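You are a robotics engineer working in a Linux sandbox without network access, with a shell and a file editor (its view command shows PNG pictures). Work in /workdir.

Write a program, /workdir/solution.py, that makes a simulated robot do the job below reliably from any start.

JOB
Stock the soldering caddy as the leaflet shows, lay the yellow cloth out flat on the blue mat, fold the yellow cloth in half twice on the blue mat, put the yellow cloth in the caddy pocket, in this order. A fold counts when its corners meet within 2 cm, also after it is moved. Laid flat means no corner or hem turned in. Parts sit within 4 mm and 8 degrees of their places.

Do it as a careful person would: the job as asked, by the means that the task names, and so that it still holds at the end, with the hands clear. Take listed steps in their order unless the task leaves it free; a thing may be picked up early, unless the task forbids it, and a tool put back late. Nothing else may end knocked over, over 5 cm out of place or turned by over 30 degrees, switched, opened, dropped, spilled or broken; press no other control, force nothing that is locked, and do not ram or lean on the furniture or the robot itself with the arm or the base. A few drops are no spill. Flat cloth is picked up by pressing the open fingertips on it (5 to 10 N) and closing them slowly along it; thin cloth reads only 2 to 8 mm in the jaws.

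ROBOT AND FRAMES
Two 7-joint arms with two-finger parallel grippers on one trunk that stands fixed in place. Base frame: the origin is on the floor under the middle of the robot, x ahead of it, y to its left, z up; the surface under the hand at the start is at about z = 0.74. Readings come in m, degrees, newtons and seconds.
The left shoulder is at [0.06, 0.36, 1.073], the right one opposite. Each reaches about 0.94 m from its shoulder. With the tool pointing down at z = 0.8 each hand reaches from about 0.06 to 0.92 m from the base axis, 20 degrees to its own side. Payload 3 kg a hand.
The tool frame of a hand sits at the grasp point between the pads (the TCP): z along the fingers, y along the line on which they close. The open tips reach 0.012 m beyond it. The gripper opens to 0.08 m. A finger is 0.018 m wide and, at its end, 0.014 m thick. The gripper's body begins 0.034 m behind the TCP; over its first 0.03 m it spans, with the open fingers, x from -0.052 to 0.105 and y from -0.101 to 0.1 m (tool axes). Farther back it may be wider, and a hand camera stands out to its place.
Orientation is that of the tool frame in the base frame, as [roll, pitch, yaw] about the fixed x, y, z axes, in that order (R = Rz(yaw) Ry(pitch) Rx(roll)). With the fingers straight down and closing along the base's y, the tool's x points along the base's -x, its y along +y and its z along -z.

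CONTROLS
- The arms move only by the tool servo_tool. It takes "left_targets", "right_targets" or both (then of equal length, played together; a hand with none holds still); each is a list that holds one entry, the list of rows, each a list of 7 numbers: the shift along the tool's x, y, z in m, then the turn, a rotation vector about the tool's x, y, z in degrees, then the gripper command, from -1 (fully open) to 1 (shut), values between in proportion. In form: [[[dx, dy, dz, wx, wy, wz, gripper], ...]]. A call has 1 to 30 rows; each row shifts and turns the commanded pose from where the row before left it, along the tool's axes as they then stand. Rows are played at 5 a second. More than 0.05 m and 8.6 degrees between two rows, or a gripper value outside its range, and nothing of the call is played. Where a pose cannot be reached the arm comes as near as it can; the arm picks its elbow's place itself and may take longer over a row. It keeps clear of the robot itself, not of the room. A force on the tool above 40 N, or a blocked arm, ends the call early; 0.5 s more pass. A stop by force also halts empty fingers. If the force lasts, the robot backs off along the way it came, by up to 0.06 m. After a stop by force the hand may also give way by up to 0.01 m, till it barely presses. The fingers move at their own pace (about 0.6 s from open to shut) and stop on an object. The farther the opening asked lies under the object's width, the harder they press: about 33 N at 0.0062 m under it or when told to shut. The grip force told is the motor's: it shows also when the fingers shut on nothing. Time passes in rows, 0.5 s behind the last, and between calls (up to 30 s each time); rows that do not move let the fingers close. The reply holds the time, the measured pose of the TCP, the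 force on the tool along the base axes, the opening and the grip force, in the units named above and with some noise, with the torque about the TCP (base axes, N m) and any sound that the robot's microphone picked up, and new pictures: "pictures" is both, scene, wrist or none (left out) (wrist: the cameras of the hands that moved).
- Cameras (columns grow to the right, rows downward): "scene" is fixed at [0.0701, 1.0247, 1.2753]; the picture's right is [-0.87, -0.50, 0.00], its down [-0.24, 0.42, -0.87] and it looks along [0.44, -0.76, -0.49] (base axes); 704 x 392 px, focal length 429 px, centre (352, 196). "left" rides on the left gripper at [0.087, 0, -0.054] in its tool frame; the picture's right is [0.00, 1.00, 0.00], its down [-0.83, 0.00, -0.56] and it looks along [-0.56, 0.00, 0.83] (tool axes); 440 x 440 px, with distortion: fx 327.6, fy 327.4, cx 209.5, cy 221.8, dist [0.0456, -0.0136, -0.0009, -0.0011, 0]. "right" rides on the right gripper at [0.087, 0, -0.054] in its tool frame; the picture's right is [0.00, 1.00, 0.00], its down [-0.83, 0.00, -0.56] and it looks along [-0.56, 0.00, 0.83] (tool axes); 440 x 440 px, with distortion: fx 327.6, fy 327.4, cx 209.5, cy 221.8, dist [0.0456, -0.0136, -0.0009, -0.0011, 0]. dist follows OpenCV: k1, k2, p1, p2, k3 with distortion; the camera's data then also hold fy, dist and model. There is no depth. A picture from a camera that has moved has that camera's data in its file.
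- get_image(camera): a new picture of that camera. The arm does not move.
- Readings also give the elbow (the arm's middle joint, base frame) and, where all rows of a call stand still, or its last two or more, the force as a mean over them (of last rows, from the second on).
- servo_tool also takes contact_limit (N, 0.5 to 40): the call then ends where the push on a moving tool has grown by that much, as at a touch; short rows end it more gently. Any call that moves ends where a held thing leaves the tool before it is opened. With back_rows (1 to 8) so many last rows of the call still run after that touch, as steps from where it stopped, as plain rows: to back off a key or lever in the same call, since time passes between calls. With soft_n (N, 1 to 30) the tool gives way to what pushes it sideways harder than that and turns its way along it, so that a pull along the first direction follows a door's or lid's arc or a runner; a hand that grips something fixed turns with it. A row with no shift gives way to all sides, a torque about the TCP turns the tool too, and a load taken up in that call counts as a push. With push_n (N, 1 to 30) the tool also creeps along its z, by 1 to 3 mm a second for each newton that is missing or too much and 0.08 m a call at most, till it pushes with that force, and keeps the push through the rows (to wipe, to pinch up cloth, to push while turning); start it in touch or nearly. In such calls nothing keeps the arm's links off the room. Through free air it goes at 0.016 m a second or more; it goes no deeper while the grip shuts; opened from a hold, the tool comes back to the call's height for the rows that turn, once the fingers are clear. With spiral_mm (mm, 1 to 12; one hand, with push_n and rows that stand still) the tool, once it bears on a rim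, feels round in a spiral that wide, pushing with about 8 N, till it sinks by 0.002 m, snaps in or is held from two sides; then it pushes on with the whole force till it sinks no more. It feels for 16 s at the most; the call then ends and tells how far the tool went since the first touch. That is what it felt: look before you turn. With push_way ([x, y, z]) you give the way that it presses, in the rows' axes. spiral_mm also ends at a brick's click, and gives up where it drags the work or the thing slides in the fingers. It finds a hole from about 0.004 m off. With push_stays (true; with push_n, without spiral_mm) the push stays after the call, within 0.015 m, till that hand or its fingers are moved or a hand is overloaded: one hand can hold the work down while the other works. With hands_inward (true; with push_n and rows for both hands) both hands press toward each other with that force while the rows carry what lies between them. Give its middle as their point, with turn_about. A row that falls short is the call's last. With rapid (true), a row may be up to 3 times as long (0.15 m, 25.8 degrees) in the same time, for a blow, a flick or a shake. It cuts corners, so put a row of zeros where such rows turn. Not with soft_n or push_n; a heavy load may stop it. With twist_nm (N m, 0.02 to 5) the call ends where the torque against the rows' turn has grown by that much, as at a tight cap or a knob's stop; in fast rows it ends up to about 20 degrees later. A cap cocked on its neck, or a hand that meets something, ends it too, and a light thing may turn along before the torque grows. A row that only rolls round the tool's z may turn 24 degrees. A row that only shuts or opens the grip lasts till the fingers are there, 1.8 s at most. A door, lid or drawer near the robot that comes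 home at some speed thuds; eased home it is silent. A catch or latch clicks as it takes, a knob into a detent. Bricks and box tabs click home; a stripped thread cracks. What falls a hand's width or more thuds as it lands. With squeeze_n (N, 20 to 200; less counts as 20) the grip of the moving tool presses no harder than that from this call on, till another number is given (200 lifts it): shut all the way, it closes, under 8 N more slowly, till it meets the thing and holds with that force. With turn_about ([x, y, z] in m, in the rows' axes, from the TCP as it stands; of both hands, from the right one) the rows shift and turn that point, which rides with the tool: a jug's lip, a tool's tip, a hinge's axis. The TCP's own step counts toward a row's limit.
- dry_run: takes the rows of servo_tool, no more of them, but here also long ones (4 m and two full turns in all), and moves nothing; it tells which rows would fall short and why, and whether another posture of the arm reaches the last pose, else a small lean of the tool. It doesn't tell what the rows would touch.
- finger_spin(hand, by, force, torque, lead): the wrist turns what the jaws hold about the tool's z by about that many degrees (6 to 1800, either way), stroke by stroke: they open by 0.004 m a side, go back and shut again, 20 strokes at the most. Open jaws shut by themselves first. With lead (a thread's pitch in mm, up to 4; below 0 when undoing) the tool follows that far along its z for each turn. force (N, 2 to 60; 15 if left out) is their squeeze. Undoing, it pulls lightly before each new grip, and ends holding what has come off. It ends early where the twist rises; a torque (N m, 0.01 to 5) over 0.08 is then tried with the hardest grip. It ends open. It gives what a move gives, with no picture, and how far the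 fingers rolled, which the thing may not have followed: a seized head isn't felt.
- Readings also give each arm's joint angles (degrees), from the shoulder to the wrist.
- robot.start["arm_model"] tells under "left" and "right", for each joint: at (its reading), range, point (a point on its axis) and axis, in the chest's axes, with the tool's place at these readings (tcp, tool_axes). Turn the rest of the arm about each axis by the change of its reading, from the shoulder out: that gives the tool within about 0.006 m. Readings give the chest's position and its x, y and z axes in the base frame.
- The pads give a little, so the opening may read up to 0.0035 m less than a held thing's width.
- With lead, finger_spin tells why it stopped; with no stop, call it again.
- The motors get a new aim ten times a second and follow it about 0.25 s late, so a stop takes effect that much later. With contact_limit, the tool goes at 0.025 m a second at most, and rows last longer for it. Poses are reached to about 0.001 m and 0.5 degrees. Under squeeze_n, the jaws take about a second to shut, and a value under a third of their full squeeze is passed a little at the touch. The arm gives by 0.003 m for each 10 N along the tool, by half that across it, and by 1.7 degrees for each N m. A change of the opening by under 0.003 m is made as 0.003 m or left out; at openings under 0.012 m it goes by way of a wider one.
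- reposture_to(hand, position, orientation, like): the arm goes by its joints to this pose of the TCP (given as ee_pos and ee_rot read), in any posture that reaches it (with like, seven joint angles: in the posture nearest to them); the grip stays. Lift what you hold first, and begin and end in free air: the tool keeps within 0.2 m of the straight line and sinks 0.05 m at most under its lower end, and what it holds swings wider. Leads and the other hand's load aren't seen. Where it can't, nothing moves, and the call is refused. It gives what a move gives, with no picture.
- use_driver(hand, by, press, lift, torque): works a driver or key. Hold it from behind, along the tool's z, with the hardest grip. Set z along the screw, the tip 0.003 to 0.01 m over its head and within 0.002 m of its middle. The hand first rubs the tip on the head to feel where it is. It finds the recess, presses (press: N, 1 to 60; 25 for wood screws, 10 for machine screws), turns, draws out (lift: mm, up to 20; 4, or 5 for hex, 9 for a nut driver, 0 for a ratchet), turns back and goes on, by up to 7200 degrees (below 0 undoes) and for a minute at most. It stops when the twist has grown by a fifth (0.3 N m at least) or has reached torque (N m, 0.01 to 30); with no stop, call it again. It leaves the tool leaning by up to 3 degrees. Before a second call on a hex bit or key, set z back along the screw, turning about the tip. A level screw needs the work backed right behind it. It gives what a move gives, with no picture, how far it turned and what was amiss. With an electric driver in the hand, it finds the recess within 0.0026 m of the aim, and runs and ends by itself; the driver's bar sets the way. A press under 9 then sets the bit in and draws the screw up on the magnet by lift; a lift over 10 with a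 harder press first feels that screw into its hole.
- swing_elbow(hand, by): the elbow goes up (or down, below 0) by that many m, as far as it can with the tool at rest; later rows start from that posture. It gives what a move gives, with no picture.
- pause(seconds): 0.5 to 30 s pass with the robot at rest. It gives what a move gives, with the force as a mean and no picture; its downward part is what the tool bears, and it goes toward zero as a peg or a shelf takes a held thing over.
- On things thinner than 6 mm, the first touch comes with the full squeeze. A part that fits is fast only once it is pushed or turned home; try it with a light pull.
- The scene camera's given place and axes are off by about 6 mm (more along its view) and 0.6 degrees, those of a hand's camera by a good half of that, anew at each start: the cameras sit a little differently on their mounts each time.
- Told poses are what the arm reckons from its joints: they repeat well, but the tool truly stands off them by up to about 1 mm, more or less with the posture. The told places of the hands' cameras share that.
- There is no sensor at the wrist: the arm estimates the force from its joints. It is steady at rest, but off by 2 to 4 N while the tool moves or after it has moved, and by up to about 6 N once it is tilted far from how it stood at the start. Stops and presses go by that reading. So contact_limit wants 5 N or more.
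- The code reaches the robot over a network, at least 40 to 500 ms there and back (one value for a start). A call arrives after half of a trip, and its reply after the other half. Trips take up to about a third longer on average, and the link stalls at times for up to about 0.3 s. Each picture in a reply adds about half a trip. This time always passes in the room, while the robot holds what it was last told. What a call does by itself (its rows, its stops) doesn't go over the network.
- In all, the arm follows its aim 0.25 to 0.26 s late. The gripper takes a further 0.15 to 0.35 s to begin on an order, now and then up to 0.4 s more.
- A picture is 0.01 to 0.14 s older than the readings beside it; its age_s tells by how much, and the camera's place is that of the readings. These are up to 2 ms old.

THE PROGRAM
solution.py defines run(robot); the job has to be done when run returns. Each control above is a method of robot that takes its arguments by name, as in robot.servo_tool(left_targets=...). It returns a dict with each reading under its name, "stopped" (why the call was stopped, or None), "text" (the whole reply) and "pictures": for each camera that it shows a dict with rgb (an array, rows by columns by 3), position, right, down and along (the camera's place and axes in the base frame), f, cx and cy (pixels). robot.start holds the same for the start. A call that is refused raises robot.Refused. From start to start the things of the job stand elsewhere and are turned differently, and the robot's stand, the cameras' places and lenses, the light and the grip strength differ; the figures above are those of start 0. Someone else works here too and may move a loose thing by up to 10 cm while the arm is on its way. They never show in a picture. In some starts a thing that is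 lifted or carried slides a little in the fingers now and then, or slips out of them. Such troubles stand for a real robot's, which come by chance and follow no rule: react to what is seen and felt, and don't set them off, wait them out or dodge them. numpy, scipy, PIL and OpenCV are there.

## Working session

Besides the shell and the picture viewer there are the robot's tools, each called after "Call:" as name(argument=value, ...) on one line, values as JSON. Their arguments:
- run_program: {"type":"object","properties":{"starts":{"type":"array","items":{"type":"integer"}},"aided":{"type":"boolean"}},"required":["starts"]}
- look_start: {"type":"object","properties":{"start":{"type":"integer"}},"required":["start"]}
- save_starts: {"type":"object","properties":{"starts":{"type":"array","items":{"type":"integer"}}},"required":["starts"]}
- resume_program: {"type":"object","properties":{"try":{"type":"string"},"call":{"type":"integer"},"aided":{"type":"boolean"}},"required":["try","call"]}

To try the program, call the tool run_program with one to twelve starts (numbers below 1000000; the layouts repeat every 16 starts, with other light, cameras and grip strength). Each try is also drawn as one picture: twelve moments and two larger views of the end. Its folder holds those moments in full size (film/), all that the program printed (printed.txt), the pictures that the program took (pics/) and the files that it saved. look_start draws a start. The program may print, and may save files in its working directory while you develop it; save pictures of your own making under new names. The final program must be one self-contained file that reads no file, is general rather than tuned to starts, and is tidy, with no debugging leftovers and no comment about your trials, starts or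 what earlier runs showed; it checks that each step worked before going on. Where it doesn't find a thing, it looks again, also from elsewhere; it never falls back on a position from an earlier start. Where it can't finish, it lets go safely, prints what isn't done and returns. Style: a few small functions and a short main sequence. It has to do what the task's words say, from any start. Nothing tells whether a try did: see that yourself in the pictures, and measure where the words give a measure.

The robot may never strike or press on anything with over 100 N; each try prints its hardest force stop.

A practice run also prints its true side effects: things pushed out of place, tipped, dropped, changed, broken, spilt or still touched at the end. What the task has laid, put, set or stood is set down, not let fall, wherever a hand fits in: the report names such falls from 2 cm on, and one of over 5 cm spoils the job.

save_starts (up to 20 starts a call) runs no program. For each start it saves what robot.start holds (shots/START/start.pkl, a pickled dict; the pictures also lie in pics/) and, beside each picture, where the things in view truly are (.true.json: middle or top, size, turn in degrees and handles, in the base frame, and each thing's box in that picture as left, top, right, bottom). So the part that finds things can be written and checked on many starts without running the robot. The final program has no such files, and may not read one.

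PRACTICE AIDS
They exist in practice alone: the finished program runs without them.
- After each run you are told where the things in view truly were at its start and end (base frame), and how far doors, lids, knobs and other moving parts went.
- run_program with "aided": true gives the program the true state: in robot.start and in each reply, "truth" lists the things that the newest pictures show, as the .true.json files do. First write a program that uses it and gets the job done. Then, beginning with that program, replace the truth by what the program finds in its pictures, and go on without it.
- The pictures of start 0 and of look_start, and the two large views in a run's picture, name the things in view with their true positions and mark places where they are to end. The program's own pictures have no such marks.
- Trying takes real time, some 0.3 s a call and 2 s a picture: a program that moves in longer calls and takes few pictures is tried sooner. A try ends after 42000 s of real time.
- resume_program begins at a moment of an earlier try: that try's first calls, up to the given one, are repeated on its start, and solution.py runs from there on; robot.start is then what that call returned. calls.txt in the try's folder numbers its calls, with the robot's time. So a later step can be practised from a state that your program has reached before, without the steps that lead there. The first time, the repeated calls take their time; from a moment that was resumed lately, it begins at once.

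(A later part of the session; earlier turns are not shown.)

```bash
cd /workdir; cut -c1-200 runs/047_start734/log.txt | grep -v "^close"; python3 t_track2.py 047 734; ls runs/047_start734/pics | grep png | tr '\n' ' '; cat t_flat2.py; python3 t_flat2.py | tail -70
```

```text
resumed 734 734 /workdir/runs/047_start734 463.3
START gaps [3, 7, 296, 297, 298, 299] xy [[507, -118], [337, -363], [335, -363], [506, -120]] z [2, 3, 5, 9] top 9 open 0.51
  place [0.31, -0.2] 30.0 x
ONCE gaps [3, 7, 296, 297, 298, 299] xy [[507, -118], [337, -363], [335, -363], [506, -120]] z [2, 3, 5, 9] top 9 open 0.51
  strip margins [0.189, 0.049, 0.025, 0.081, 0.049]
  hem lacks 0.0
ruck t 489.4 real 151 | l [0.4249, -0.2438, 0.7564] F [-0.6, 2.1, 3.7] w 0.0137 | r [0.5259, -0.3109, 0.7568] F [0.3, 0.5, 7.0] w 0.0139
regrip gaps [3, 9, 272, 273, 276, 277] xy [[499, -125], [341, -352], [344, -353], [500, -130]] z [1, 3, 4, 8] top 27 open 0.47
slid back t 492.2 real 204 | l [0.4181, -0.2387, 0.7567] F [0.4, 1.8, -0.5] w 0.0066 | r [0.5259, -0.3109, 0.7568] F [-0.1, 0.6, 7.3] w 0.0139
regrip gaps [3, 8, 265, 266, 269, 269] xy [[494, -128], [342, -350], [344, -351], [495, -133]] z [2, 4, 6, 8] top 21 open 0.47
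pinched HemRidge 2 stretch [0.21 0.07] t 494.4 real 250 | l [0.4183, -0.2386, 0.7578] F [2.0, 2.5, -0.3] w 0.0034 | r [0.5257, -0.3111, 0.7568] F [-1.2, -0.9, 4.5] w 0.0021
  STOP 500.5 stopped in row 3 (left hand): the force on the tool changed by as much as was asked; the commanded pose now lies on the row's line, as far along as th
tightened 0.130 to 0.127 t 500.5 real 374 | l [0.7167, -0.1407, 0.9003] F [0.7, -1.5, -0.4] w 0.0033 | r [0.7839, -0.2554, 0.8992] F [0.2, 3.2, -1.8] w 0.0019
hanging gaps [7, 12, 31, 32, 32, 35] xy [[728, -129], [704, -150], [709, -154], [735, -136]] z [12, 11, 14, 19] top 162 open 0.08
comb gaps [8, 9, 11, 12, 14, 17] xy [[688, -154], [689, -163], [685, -170], [685, -162]] z [5, 3, 1, 13] top 85 open 0.21
draped gaps [7, 10, 12, 12, 14, 16] xy [[643, -180], [644, -190], [640, -195], [638, -188]] z [6, 3, 1, 13] top 30 open 0.24
TWICE gaps [7, 10, 10, 11, 14, 16] xy [[643, -180], [644, -190], [640, -195], [638, -187]] z [6, 3, 1, 12] top 26 open 0.27
  folded? [5.2, 4.4, 4.2, -0.2] missing [7.0, 2.0, 6.0, 6.0] 1.023
  stack margins [0.287, 0.115, 0.043, 0.049, 0.036]
  STOP 534.0 stopped in row 13 (right hand): the held thing left the tool; the commanded pose is now the measured one
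pinched Pinch 4 stretch [0.29 0.11] t 535.4 real 545 | l [0.5396, -0.2566, 0.7585] F [-3.7, -0.5, 3.4] w 0.0043 | r [0.6048, -0.3538, 0.7581] F [0.1, -1.0, -3.4] w 0.0051
stack gaps [8, 9, 14, 15, 15, 16] xy [[646, -182], [646, -190], [640, -195], [634, -189]] z [7, 3, 1, 12] top 31 open 0.24
carried gaps [3, 23, 24, 25, 42, 43] xy [[630, 86], [608, 79], [606, 79], [643, 90]] z [54, 54, 56, 74] top 217 open 0.06
  pocket room [0.015200000256299973, 0.014999999664723873]
down gaps [8, 8, 13, 13, 16, 17] xy [[563, 90], [560, 87], [553, 90], [548, 94]] z [23, 16, 15, 26] top 53 open 0.23
  unwind left [-28.3, -17.3, 30.2, 142.8, 11.2, 52.7, -65.9] [2.7, -14.6, -0.1, 142.8, -0.2, 51.7, -57.2]
  unwind right [24.2, 43.3, 30.8, 64.6, -16.7, 105.2, 9.4] [42.4, 39.7, 1.3, 65.1, -0.6, 103.5, 0.1]
POCKET gaps [7, 8, 12, 14, 16, 18] xy [[563, 90], [560, 87], [553, 90], [548, 94]] z [22, 16, 15, 27] top 35 open 0.26
  inside 0.1039
  folded? [10.5, 12.9, 7.3, 14.9] missing [6.0, 4.0, 5.0, 11.0] 1.095
False
END t 557.3 real 778 | l [0.5002, 0.3402, 1.0201] F [-0.9, 2.1, 0.1] w 0.0796 | r [0.5241, 0.0768, 1.0216] F [0.5, 0.2, -2.8] w 0.08
734 [7 1 1 1]
   regrip   u[124,125,-125,-123] v[54,59,-59,-61]    z[8,1,3,4]         
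   regrip   u[120,121,-121,-120] v[53,58,-58,-60]    z[8,2,4,6]         
   hanging  u[18,16,-16,-13]    v[-6,3,-3,-9]       z[8,0,0,2]         
   comb     u[-4,0,0,-4]        v[-4,4,-4,-12]      z[13,5,3,1]        
   draped   u[-6,2,-2,-8]       v[0,5,-5,-7]        z[13,6,3,1]        
   TWICE    u[-6,2,-2,-8]       v[1,5,-5,-7]        z[12,6,3,1]        
   stack    u[-12,2,-2,-10]     v[3,3,-3,-5]        z[12,7,3,1]        
   carried  u[24,11,-11,-13]    v[8,4,-4,-4]        z[20,0,0,2]        
   down     u[-14,2,-2,-8]      v[6,2,-2,2]         z[26,23,16,15]     
   POCKET   u[-14,2,-2,-8]      v[6,2,-2,2]         z[27,22,16,15]     
276_right.png 277_right.png 281_right.png 287_left.png 291_left.png 293_left.png 295_left.png 295_right.png 298_left.png 298_right.png 299_left.png 299_right.png 304_right.png 310_left.png 310_right.png 311_left.png 311_right.png 313_left.png 313_right.png 319_right.png import pickle,numpy as np
from numpy.linalg import norm
R=pickle.load(open('flat.pkl','rb'))
def unit(v): return v/norm(v)
def tips(ring,c):
    return np.array([ring[np.argmax(ring@unit(unit(c[i]-c[i-1])+unit(c[i]-c[(i+1)%4])))] for i in range(4)])
def sides(p): return norm(p-np.roll(p,-1,0),axis=1)
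def dent(ring,c):
    d=[]
    for i in range(4):
        e=unit(c[(i+1)%4]-c[i]); n=np.array([e[1],-e[0]]); n*=np.sign((c.mean(0)-c[i])@n); d.append((ring-c[i])@n)
    return np.min(d,0).max()
for r in R:
    t,c,ring=r['t'],r['c'],r['ring']; p=tips(ring,c)
    r['s']=sides(t).min(); r['z']=t[:,2].max()-.74; r['sxy']=sides(t[:,:2]).min()
    r['f']=dict(flaw=r['flaw'],tipside=.295-sides(p).min(),cside=.295-sides(c).min(),miss=max(norm(ring-k,axis=1).min() for k in c),area=(1-r['area'])*.2,dent=dent(ring,c))
if __name__=='__main__':
    good=np.array([r['s']>=.2835 and r['z']<.016 for r in R]); print(good.sum(),len(R))
    F={k:np.array([r['f'][k] for r in R]) for k in R[0]['f']}
    F['mix']=np.max([F['tipside'],F['miss']*1.3,F['area']*2.5,F['dent']*.8],0)
    F['sum']=(F['tipside']+F['miss']+F['area']*2+F['dent']*.5)/2
    for k,f in F.items():
        o=np.argsort(f); print(k.ljust(8),'corr %.2f'%np.corrcoef(f,[r['s'] for r in R])[0,1],' '.join('%d:%d(%.1f)'%(n,good[o[:n]].sum(),f[o[n]]*1000) for n in(15,25,35,50,65,80,100)))
    o=np.argsort(F['sum'])
    for i in o[:70]:
        r=R[i]; print(r['run'],r['pic'],r['tag'][:1] or '-','s%d z'%(r['s']*1000),((r['t'][:,2]-.74)*1000).round().astype(int),*['%s %.1f'%(k[:3],F[k][i]*1000) for k in F if k not in('mix',)],'' if good[i] else 'BAD')
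044_733 304 F s292 z [4 4 3 1] fla 3.5 tip 3.0 csi -2.3 mis 3.9 are -1.9 den 2.6 sum 2.2 
044_733 536 F s283 z [10  9 26 11] fla 4.0 tip 1.2 csi 0.2 mis 4.2 are -1.2 den 4.8 sum 2.7 BAD
044_733 293 - s291 z [6 4 3 6] fla 3.5 tip 3.2 csi 1.4 mis 3.4 are -0.7 den 2.2 sum 3.2 
044_732 389 F s292 z [4 1 5 6] fla 3.9 tip 3.6 csi -0.1 mis 3.0 are -0.5 den 3.3 sum 3.6 
044_720 369 F s284 z [ 9 13  1  5] fla 3.4 tip 2.4 csi -0.3 mis 5.8 are -1.2 den 4.1 sum 3.9 
044_732 378 - s291 z [11  1  5 13] fla 4.6 tip 5.2 csi 1.7 mis 3.0 are 0.5 den 2.6 sum 5.3 
044_733 526 - s280 z [14  8 25 14] fla 4.6 tip 2.7 csi 0.6 mis 4.3 are 0.4 den 7.3 sum 5.7 BAD
039_641 566 - s282 z [15  4 10 13] fla 3.1 tip 6.7 csi 3.4 mis 2.7 are 0.7 den 2.3 sum 6.0 BAD
044_724 632 F s282 z [ 3 18 12  7] fla 7.6 tip 5.3 csi -1.4 mis 8.8 are -2.0 den 5.8 sum 6.5 BAD
044_720 358 - s281 z [12 13  1 13] fla 3.9 tip 4.7 csi 1.4 mis 5.9 are 0.6 den 3.9 sum 6.9 BAD
043_707 287 F s285 z [14  6  1  6] fla 2.5 tip 6.7 csi 2.0 mis 3.1 are 0.9 den 4.8 sum 7.0 
043_697 197 F s288 z [10  1  1 12] fla 5.2 tip 2.8 csi 2.2 mis 4.8 are 1.2 den 8.3 sum 7.0 
044_734 259 F s291 z [7 1 1 1] fla 4.5 tip 6.9 csi 3.2 mis 3.0 are 1.8 den 2.8 sum 7.5 
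039_650 356 - s289 z [14  1  1 12] fla 5.2 tip 6.5 csi 0.5 mis 4.5 are 1.2 den 3.1 sum 7.5 
039_650 346 - s289 z [14  1  1 12] fla 5.2 tip 6.8 csi 0.5 mis 4.6 are 1.2 den 2.9 sum 7.6 
039_641 558 - s282 z [15  4 10 13] fla 6.3 tip 6.3 csi 3.1 mis 6.7 are 0.5 den 4.3 sum 8.1 BAD
043_697 184 - s286 z [13  1  1 17] fla 5.2 tip 6.1 csi 1.0 mis 4.7 are 1.4 den 5.4 sum 8.1 BAD
043_701 237 - s287 z [13  2  1  1] fla 5.2 tip 6.0 csi 0.1 mis 5.6 are 1.4 den 4.0 sum 8.2 
039_655 563 - s266 z [11  1  1 19] fla 5.9 tip 8.5 csi 1.0 mis 5.8 are 0.1 den 3.7 sum 8.2 BAD
043_710 313 F s286 z [11  4 13  7] fla 4.2 tip 6.0 csi 4.0 mis 4.6 are 1.5 den 6.1 sum 8.3 
044_721 469 F s282 z [ 9  1 19  5] fla 5.4 tip 8.0 csi 4.5 mis 5.8 are 0.3 den 4.8 sum 8.4 BAD
043_698 336 - s285 z [17  1  1  4] fla 3.2 tip 5.7 csi 2.7 mis 4.1 are 2.4 den 5.7 sum 8.8 BAD
043_690 172 - s280 z [ 3  5  2 21] fla 6.6 tip 6.9 csi 2.7 mis 6.0 are 0.9 den 5.8 sum 8.8 BAD
044_734 248 - s285 z [13  1  1 12] fla 4.1 tip 8.1 csi 3.7 mis 3.0 are 3.3 den 2.2 sum 9.4 
044_721 458 - s285 z [18  1 18  2] fla 5.3 tip 7.5 csi 5.1 mis 5.1 are 2.3 den 4.2 sum 9.6 BAD
039_640 393 - s266 z [ 7  5  4 14] fla 3.5 tip 8.7 csi 2.2 mis 3.4 are 2.8 den 4.8 sum 10.0 BAD
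039_643 574 - s279 z [14 15 21  6] fla 5.8 tip 6.3 csi 1.6 mis 9.6 are 0.7 den 6.3 sum 10.2 BAD
043_701 228 - s287 z [13  2  1  1] fla 8.1 tip 7.4 csi 0.7 mis 7.4 are 1.8 den 4.7 sum 10.4 
043_698 149 F s288 z [6 1 1 7] fla 5.2 tip 7.7 csi 5.0 mis 5.2 are 2.7 den 5.4 sum 10.6 
044_721 603 F s283 z [ 1  7  1 14] fla 8.6 tip 8.9 csi 4.6 mis 6.8 are 1.7 den 4.3 sum 10.6 
043_710 301 - s284 z [16  5 12 11] fla 7.3 tip 7.0 csi 2.4 mis 6.9 are 2.2 den 6.7 sum 10.8 BAD
044_728 653 F s288 z [ 1  3  3 12] fla 6.4 tip 9.3 csi -0.7 mis 10.3 are -0.6 den 6.6 sum 10.9 
044_724 621 - s277 z [16 18 12 15] fla 6.5 tip 9.4 csi 1.2 mis 8.2 are 0.2 den 7.8 sum 10.9 BAD
043_697 341 - s286 z [ 1  1 12  1] fla 3.8 tip 9.1 csi 4.0 mis 3.5 are 3.5 den 4.9 sum 11.0 
044_722 445 - s278 z [14 10 15 12] fla 6.4 tip 12.4 csi 4.8 mis 6.9 are 1.2 den 4.6 sum 12.0 BAD
044_731 399 - s281 z [10  8 12 15] fla 7.2 tip 8.1 csi 2.8 mis 6.4 are 3.3 den 5.9 sum 12.0 BAD
043_707 274 - s279 z [20  6  1 13] fla 5.6 tip 8.5 csi 3.3 mis 8.6 are 2.1 den 5.7 sum 12.1 BAD
039_642 612 - s279 z [12  7  1 12] fla 6.0 tip 11.7 csi 0.9 mis 8.2 are 0.9 den 6.8 sum 12.6 BAD
044_720 349 - s276 z [12  9  1 13] fla 8.9 tip 8.7 csi 1.3 mis 10.9 are 1.0 den 8.1 sum 12.8 BAD
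039_655 547 - s262 z [11  1  1 18] fla 8.6 tip 12.9 csi 1.4 mis 8.4 are 0.8 den 6.0 sum 12.9 BAD
039_653 775 - s281 z [10 11 11  5] fla 7.4 tip 8.0 csi 2.8 mis 6.8 are 3.8 den 6.9 sum 12.9 BAD
043_698 136 - s283 z [15  1  1 15] fla 7.8 tip 8.4 csi 4.6 mis 5.5 are 4.7 den 5.6 sum 13.0 BAD
043_688 151 - s282 z [ 1 11 10 13] fla 5.0 tip 11.3 csi 4.5 mis 3.5 are 4.6 den 4.8 sum 13.2 BAD
044_722 456 F s281 z [ 5 10 15  7] fla 7.4 tip 15.3 csi -0.5 mis 8.8 are -0.5 den 6.5 sum 13.2 BAD
044_728 642 - s278 z [10  2  3 20] fla 9.4 tip 11.1 csi 1.1 mis 10.1 are 0.6 den 8.9 sum 13.5 BAD
044_722 391 - s288 z [ 8  1 11  3] fla 11.9 tip 13.7 csi -1.2 mis 11.7 are -1.2 den 8.8 sum 13.7 
043_705 194 F s284 z [ 4  1  1 10] fla 5.6 tip 11.5 csi 4.0 mis 6.9 are 3.4 den 5.2 sum 13.9 
039_642 601 - s279 z [14  7  1 12] fla 10.3 tip 11.1 csi 1.4 mis 10.3 are 1.7 den 7.1 sum 14.2 BAD
044_721 589 - s276 z [ 1  8  1 19] fla 8.6 tip 14.0 csi 4.9 mis 6.5 are 2.9 den 4.3 sum 14.2 BAD
043_698 349 F s282 z [8 1 1 1] fla 7.1 tip 15.6 csi 6.1 mis 6.0 are 2.4 den 4.4 sum 14.3 BAD
039_641 538 - s280 z [8 1 6 1] fla 9.2 tip 12.6 csi 0.3 mis 12.4 are -0.4 den 8.6 sum 14.3 BAD
043_715 351 - s279 z [12 11  1  9] fla 9.6 tip 13.0 csi 5.5 mis 7.3 are 2.6 den 6.1 sum 14.3 BAD
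039_653 767 - s281 z [10 11 11  5] fla 8.2 tip 8.6 csi 2.8 mis 8.6 are 4.1 den 6.8 sum 14.4 BAD
044_729 424 - s277 z [13  1  1 21] fla 7.1 tip 9.2 csi 4.6 mis 7.5 are 4.9 den 4.7 sum 14.4 BAD
044_722 371 - s288 z [12  1 11  3] fla 10.2 tip 13.1 csi 1.8 mis 11.2 are 0.3 den 7.9 sum 14.4 
039_641 526 - s280 z [8 1 6 1] fla 8.7 tip 14.0 csi 0.7 mis 12.1 are -0.4 den 8.3 sum 14.7 BAD
044_722 704 - s286 z [14  6  7  6] fla 11.0 tip 13.6 csi 1.2 mis 9.8 are 0.6 den 10.1 sum 14.9 
044_722 363 - s288 z [12  1 11  3] fla 9.9 tip 15.2 csi 1.5 mis 11.0 are -0.1 den 8.1 sum 15.0 
044_722 712 - s286 z [14  6  7  6] fla 11.7 tip 14.5 csi 1.9 mis 10.2 are 0.7 den 9.6 sum 15.5 
043_688 317 - s287 z [7 1 1 8] fla 7.4 tip 10.9 csi 9.5 mis 4.7 are 6.7 den 5.3 sum 15.8 
044_731 410 F s280 z [ 3  8 13  5] fla 8.8 tip 14.7 csi 1.4 mis 9.0 are 1.7 den 9.7 sum 15.9 BAD
043_692 168 - s282 z [ 1  3  1 14] fla 6.7 tip 12.9 csi 8.8 mis 4.3 are 6.0 den 7.3 sum 16.4 BAD
044_726 476 - s284 z [2 5 1 7] fla 9.4 tip 13.4 csi -0.3 mis 13.4 are 0.5 den 10.5 sum 16.6 
044_722 411 - s269 z [1 1 1 1] fla 7.8 tip 14.0 csi 6.7 mis 7.1 are 3.9 den 8.7 sum 16.6 BAD
043_692 242 - s285 z [ 1 12  6 14] fla 7.9 tip 8.3 csi 6.4 mis 9.3 are 4.9 den 12.1 sum 16.7 
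043_692 331 - s268 z [ 1 15 15  3] fla 7.1 tip 15.9 csi 4.2 mis 8.4 are 3.2 den 6.1 sum 16.8 BAD
043_698 315 - s278 z [ 8  1  9 10] fla 11.3 tip 16.4 csi 7.5 mis 7.0 are 3.9 den 5.8 sum 17.0 BAD
043_715 363 F s282 z [ 1 10  1  7] fla 8.0 tip 12.6 csi 3.4 mis 7.9 are 4.5 den 10.3 sum 17.3 BAD
039_642 433 - s284 z [8 1 1 1] fla 6.5 tip 12.7 csi 5.3 mis 7.6 are 5.7 den 6.1 sum 17.4 
043_690 185 F s281 z [ 1  5  2 13] fla 7.6 tip 15.3 csi 14.2 mis 5.5 are 5.4 den 6.9 sum 17.5 BAD
```

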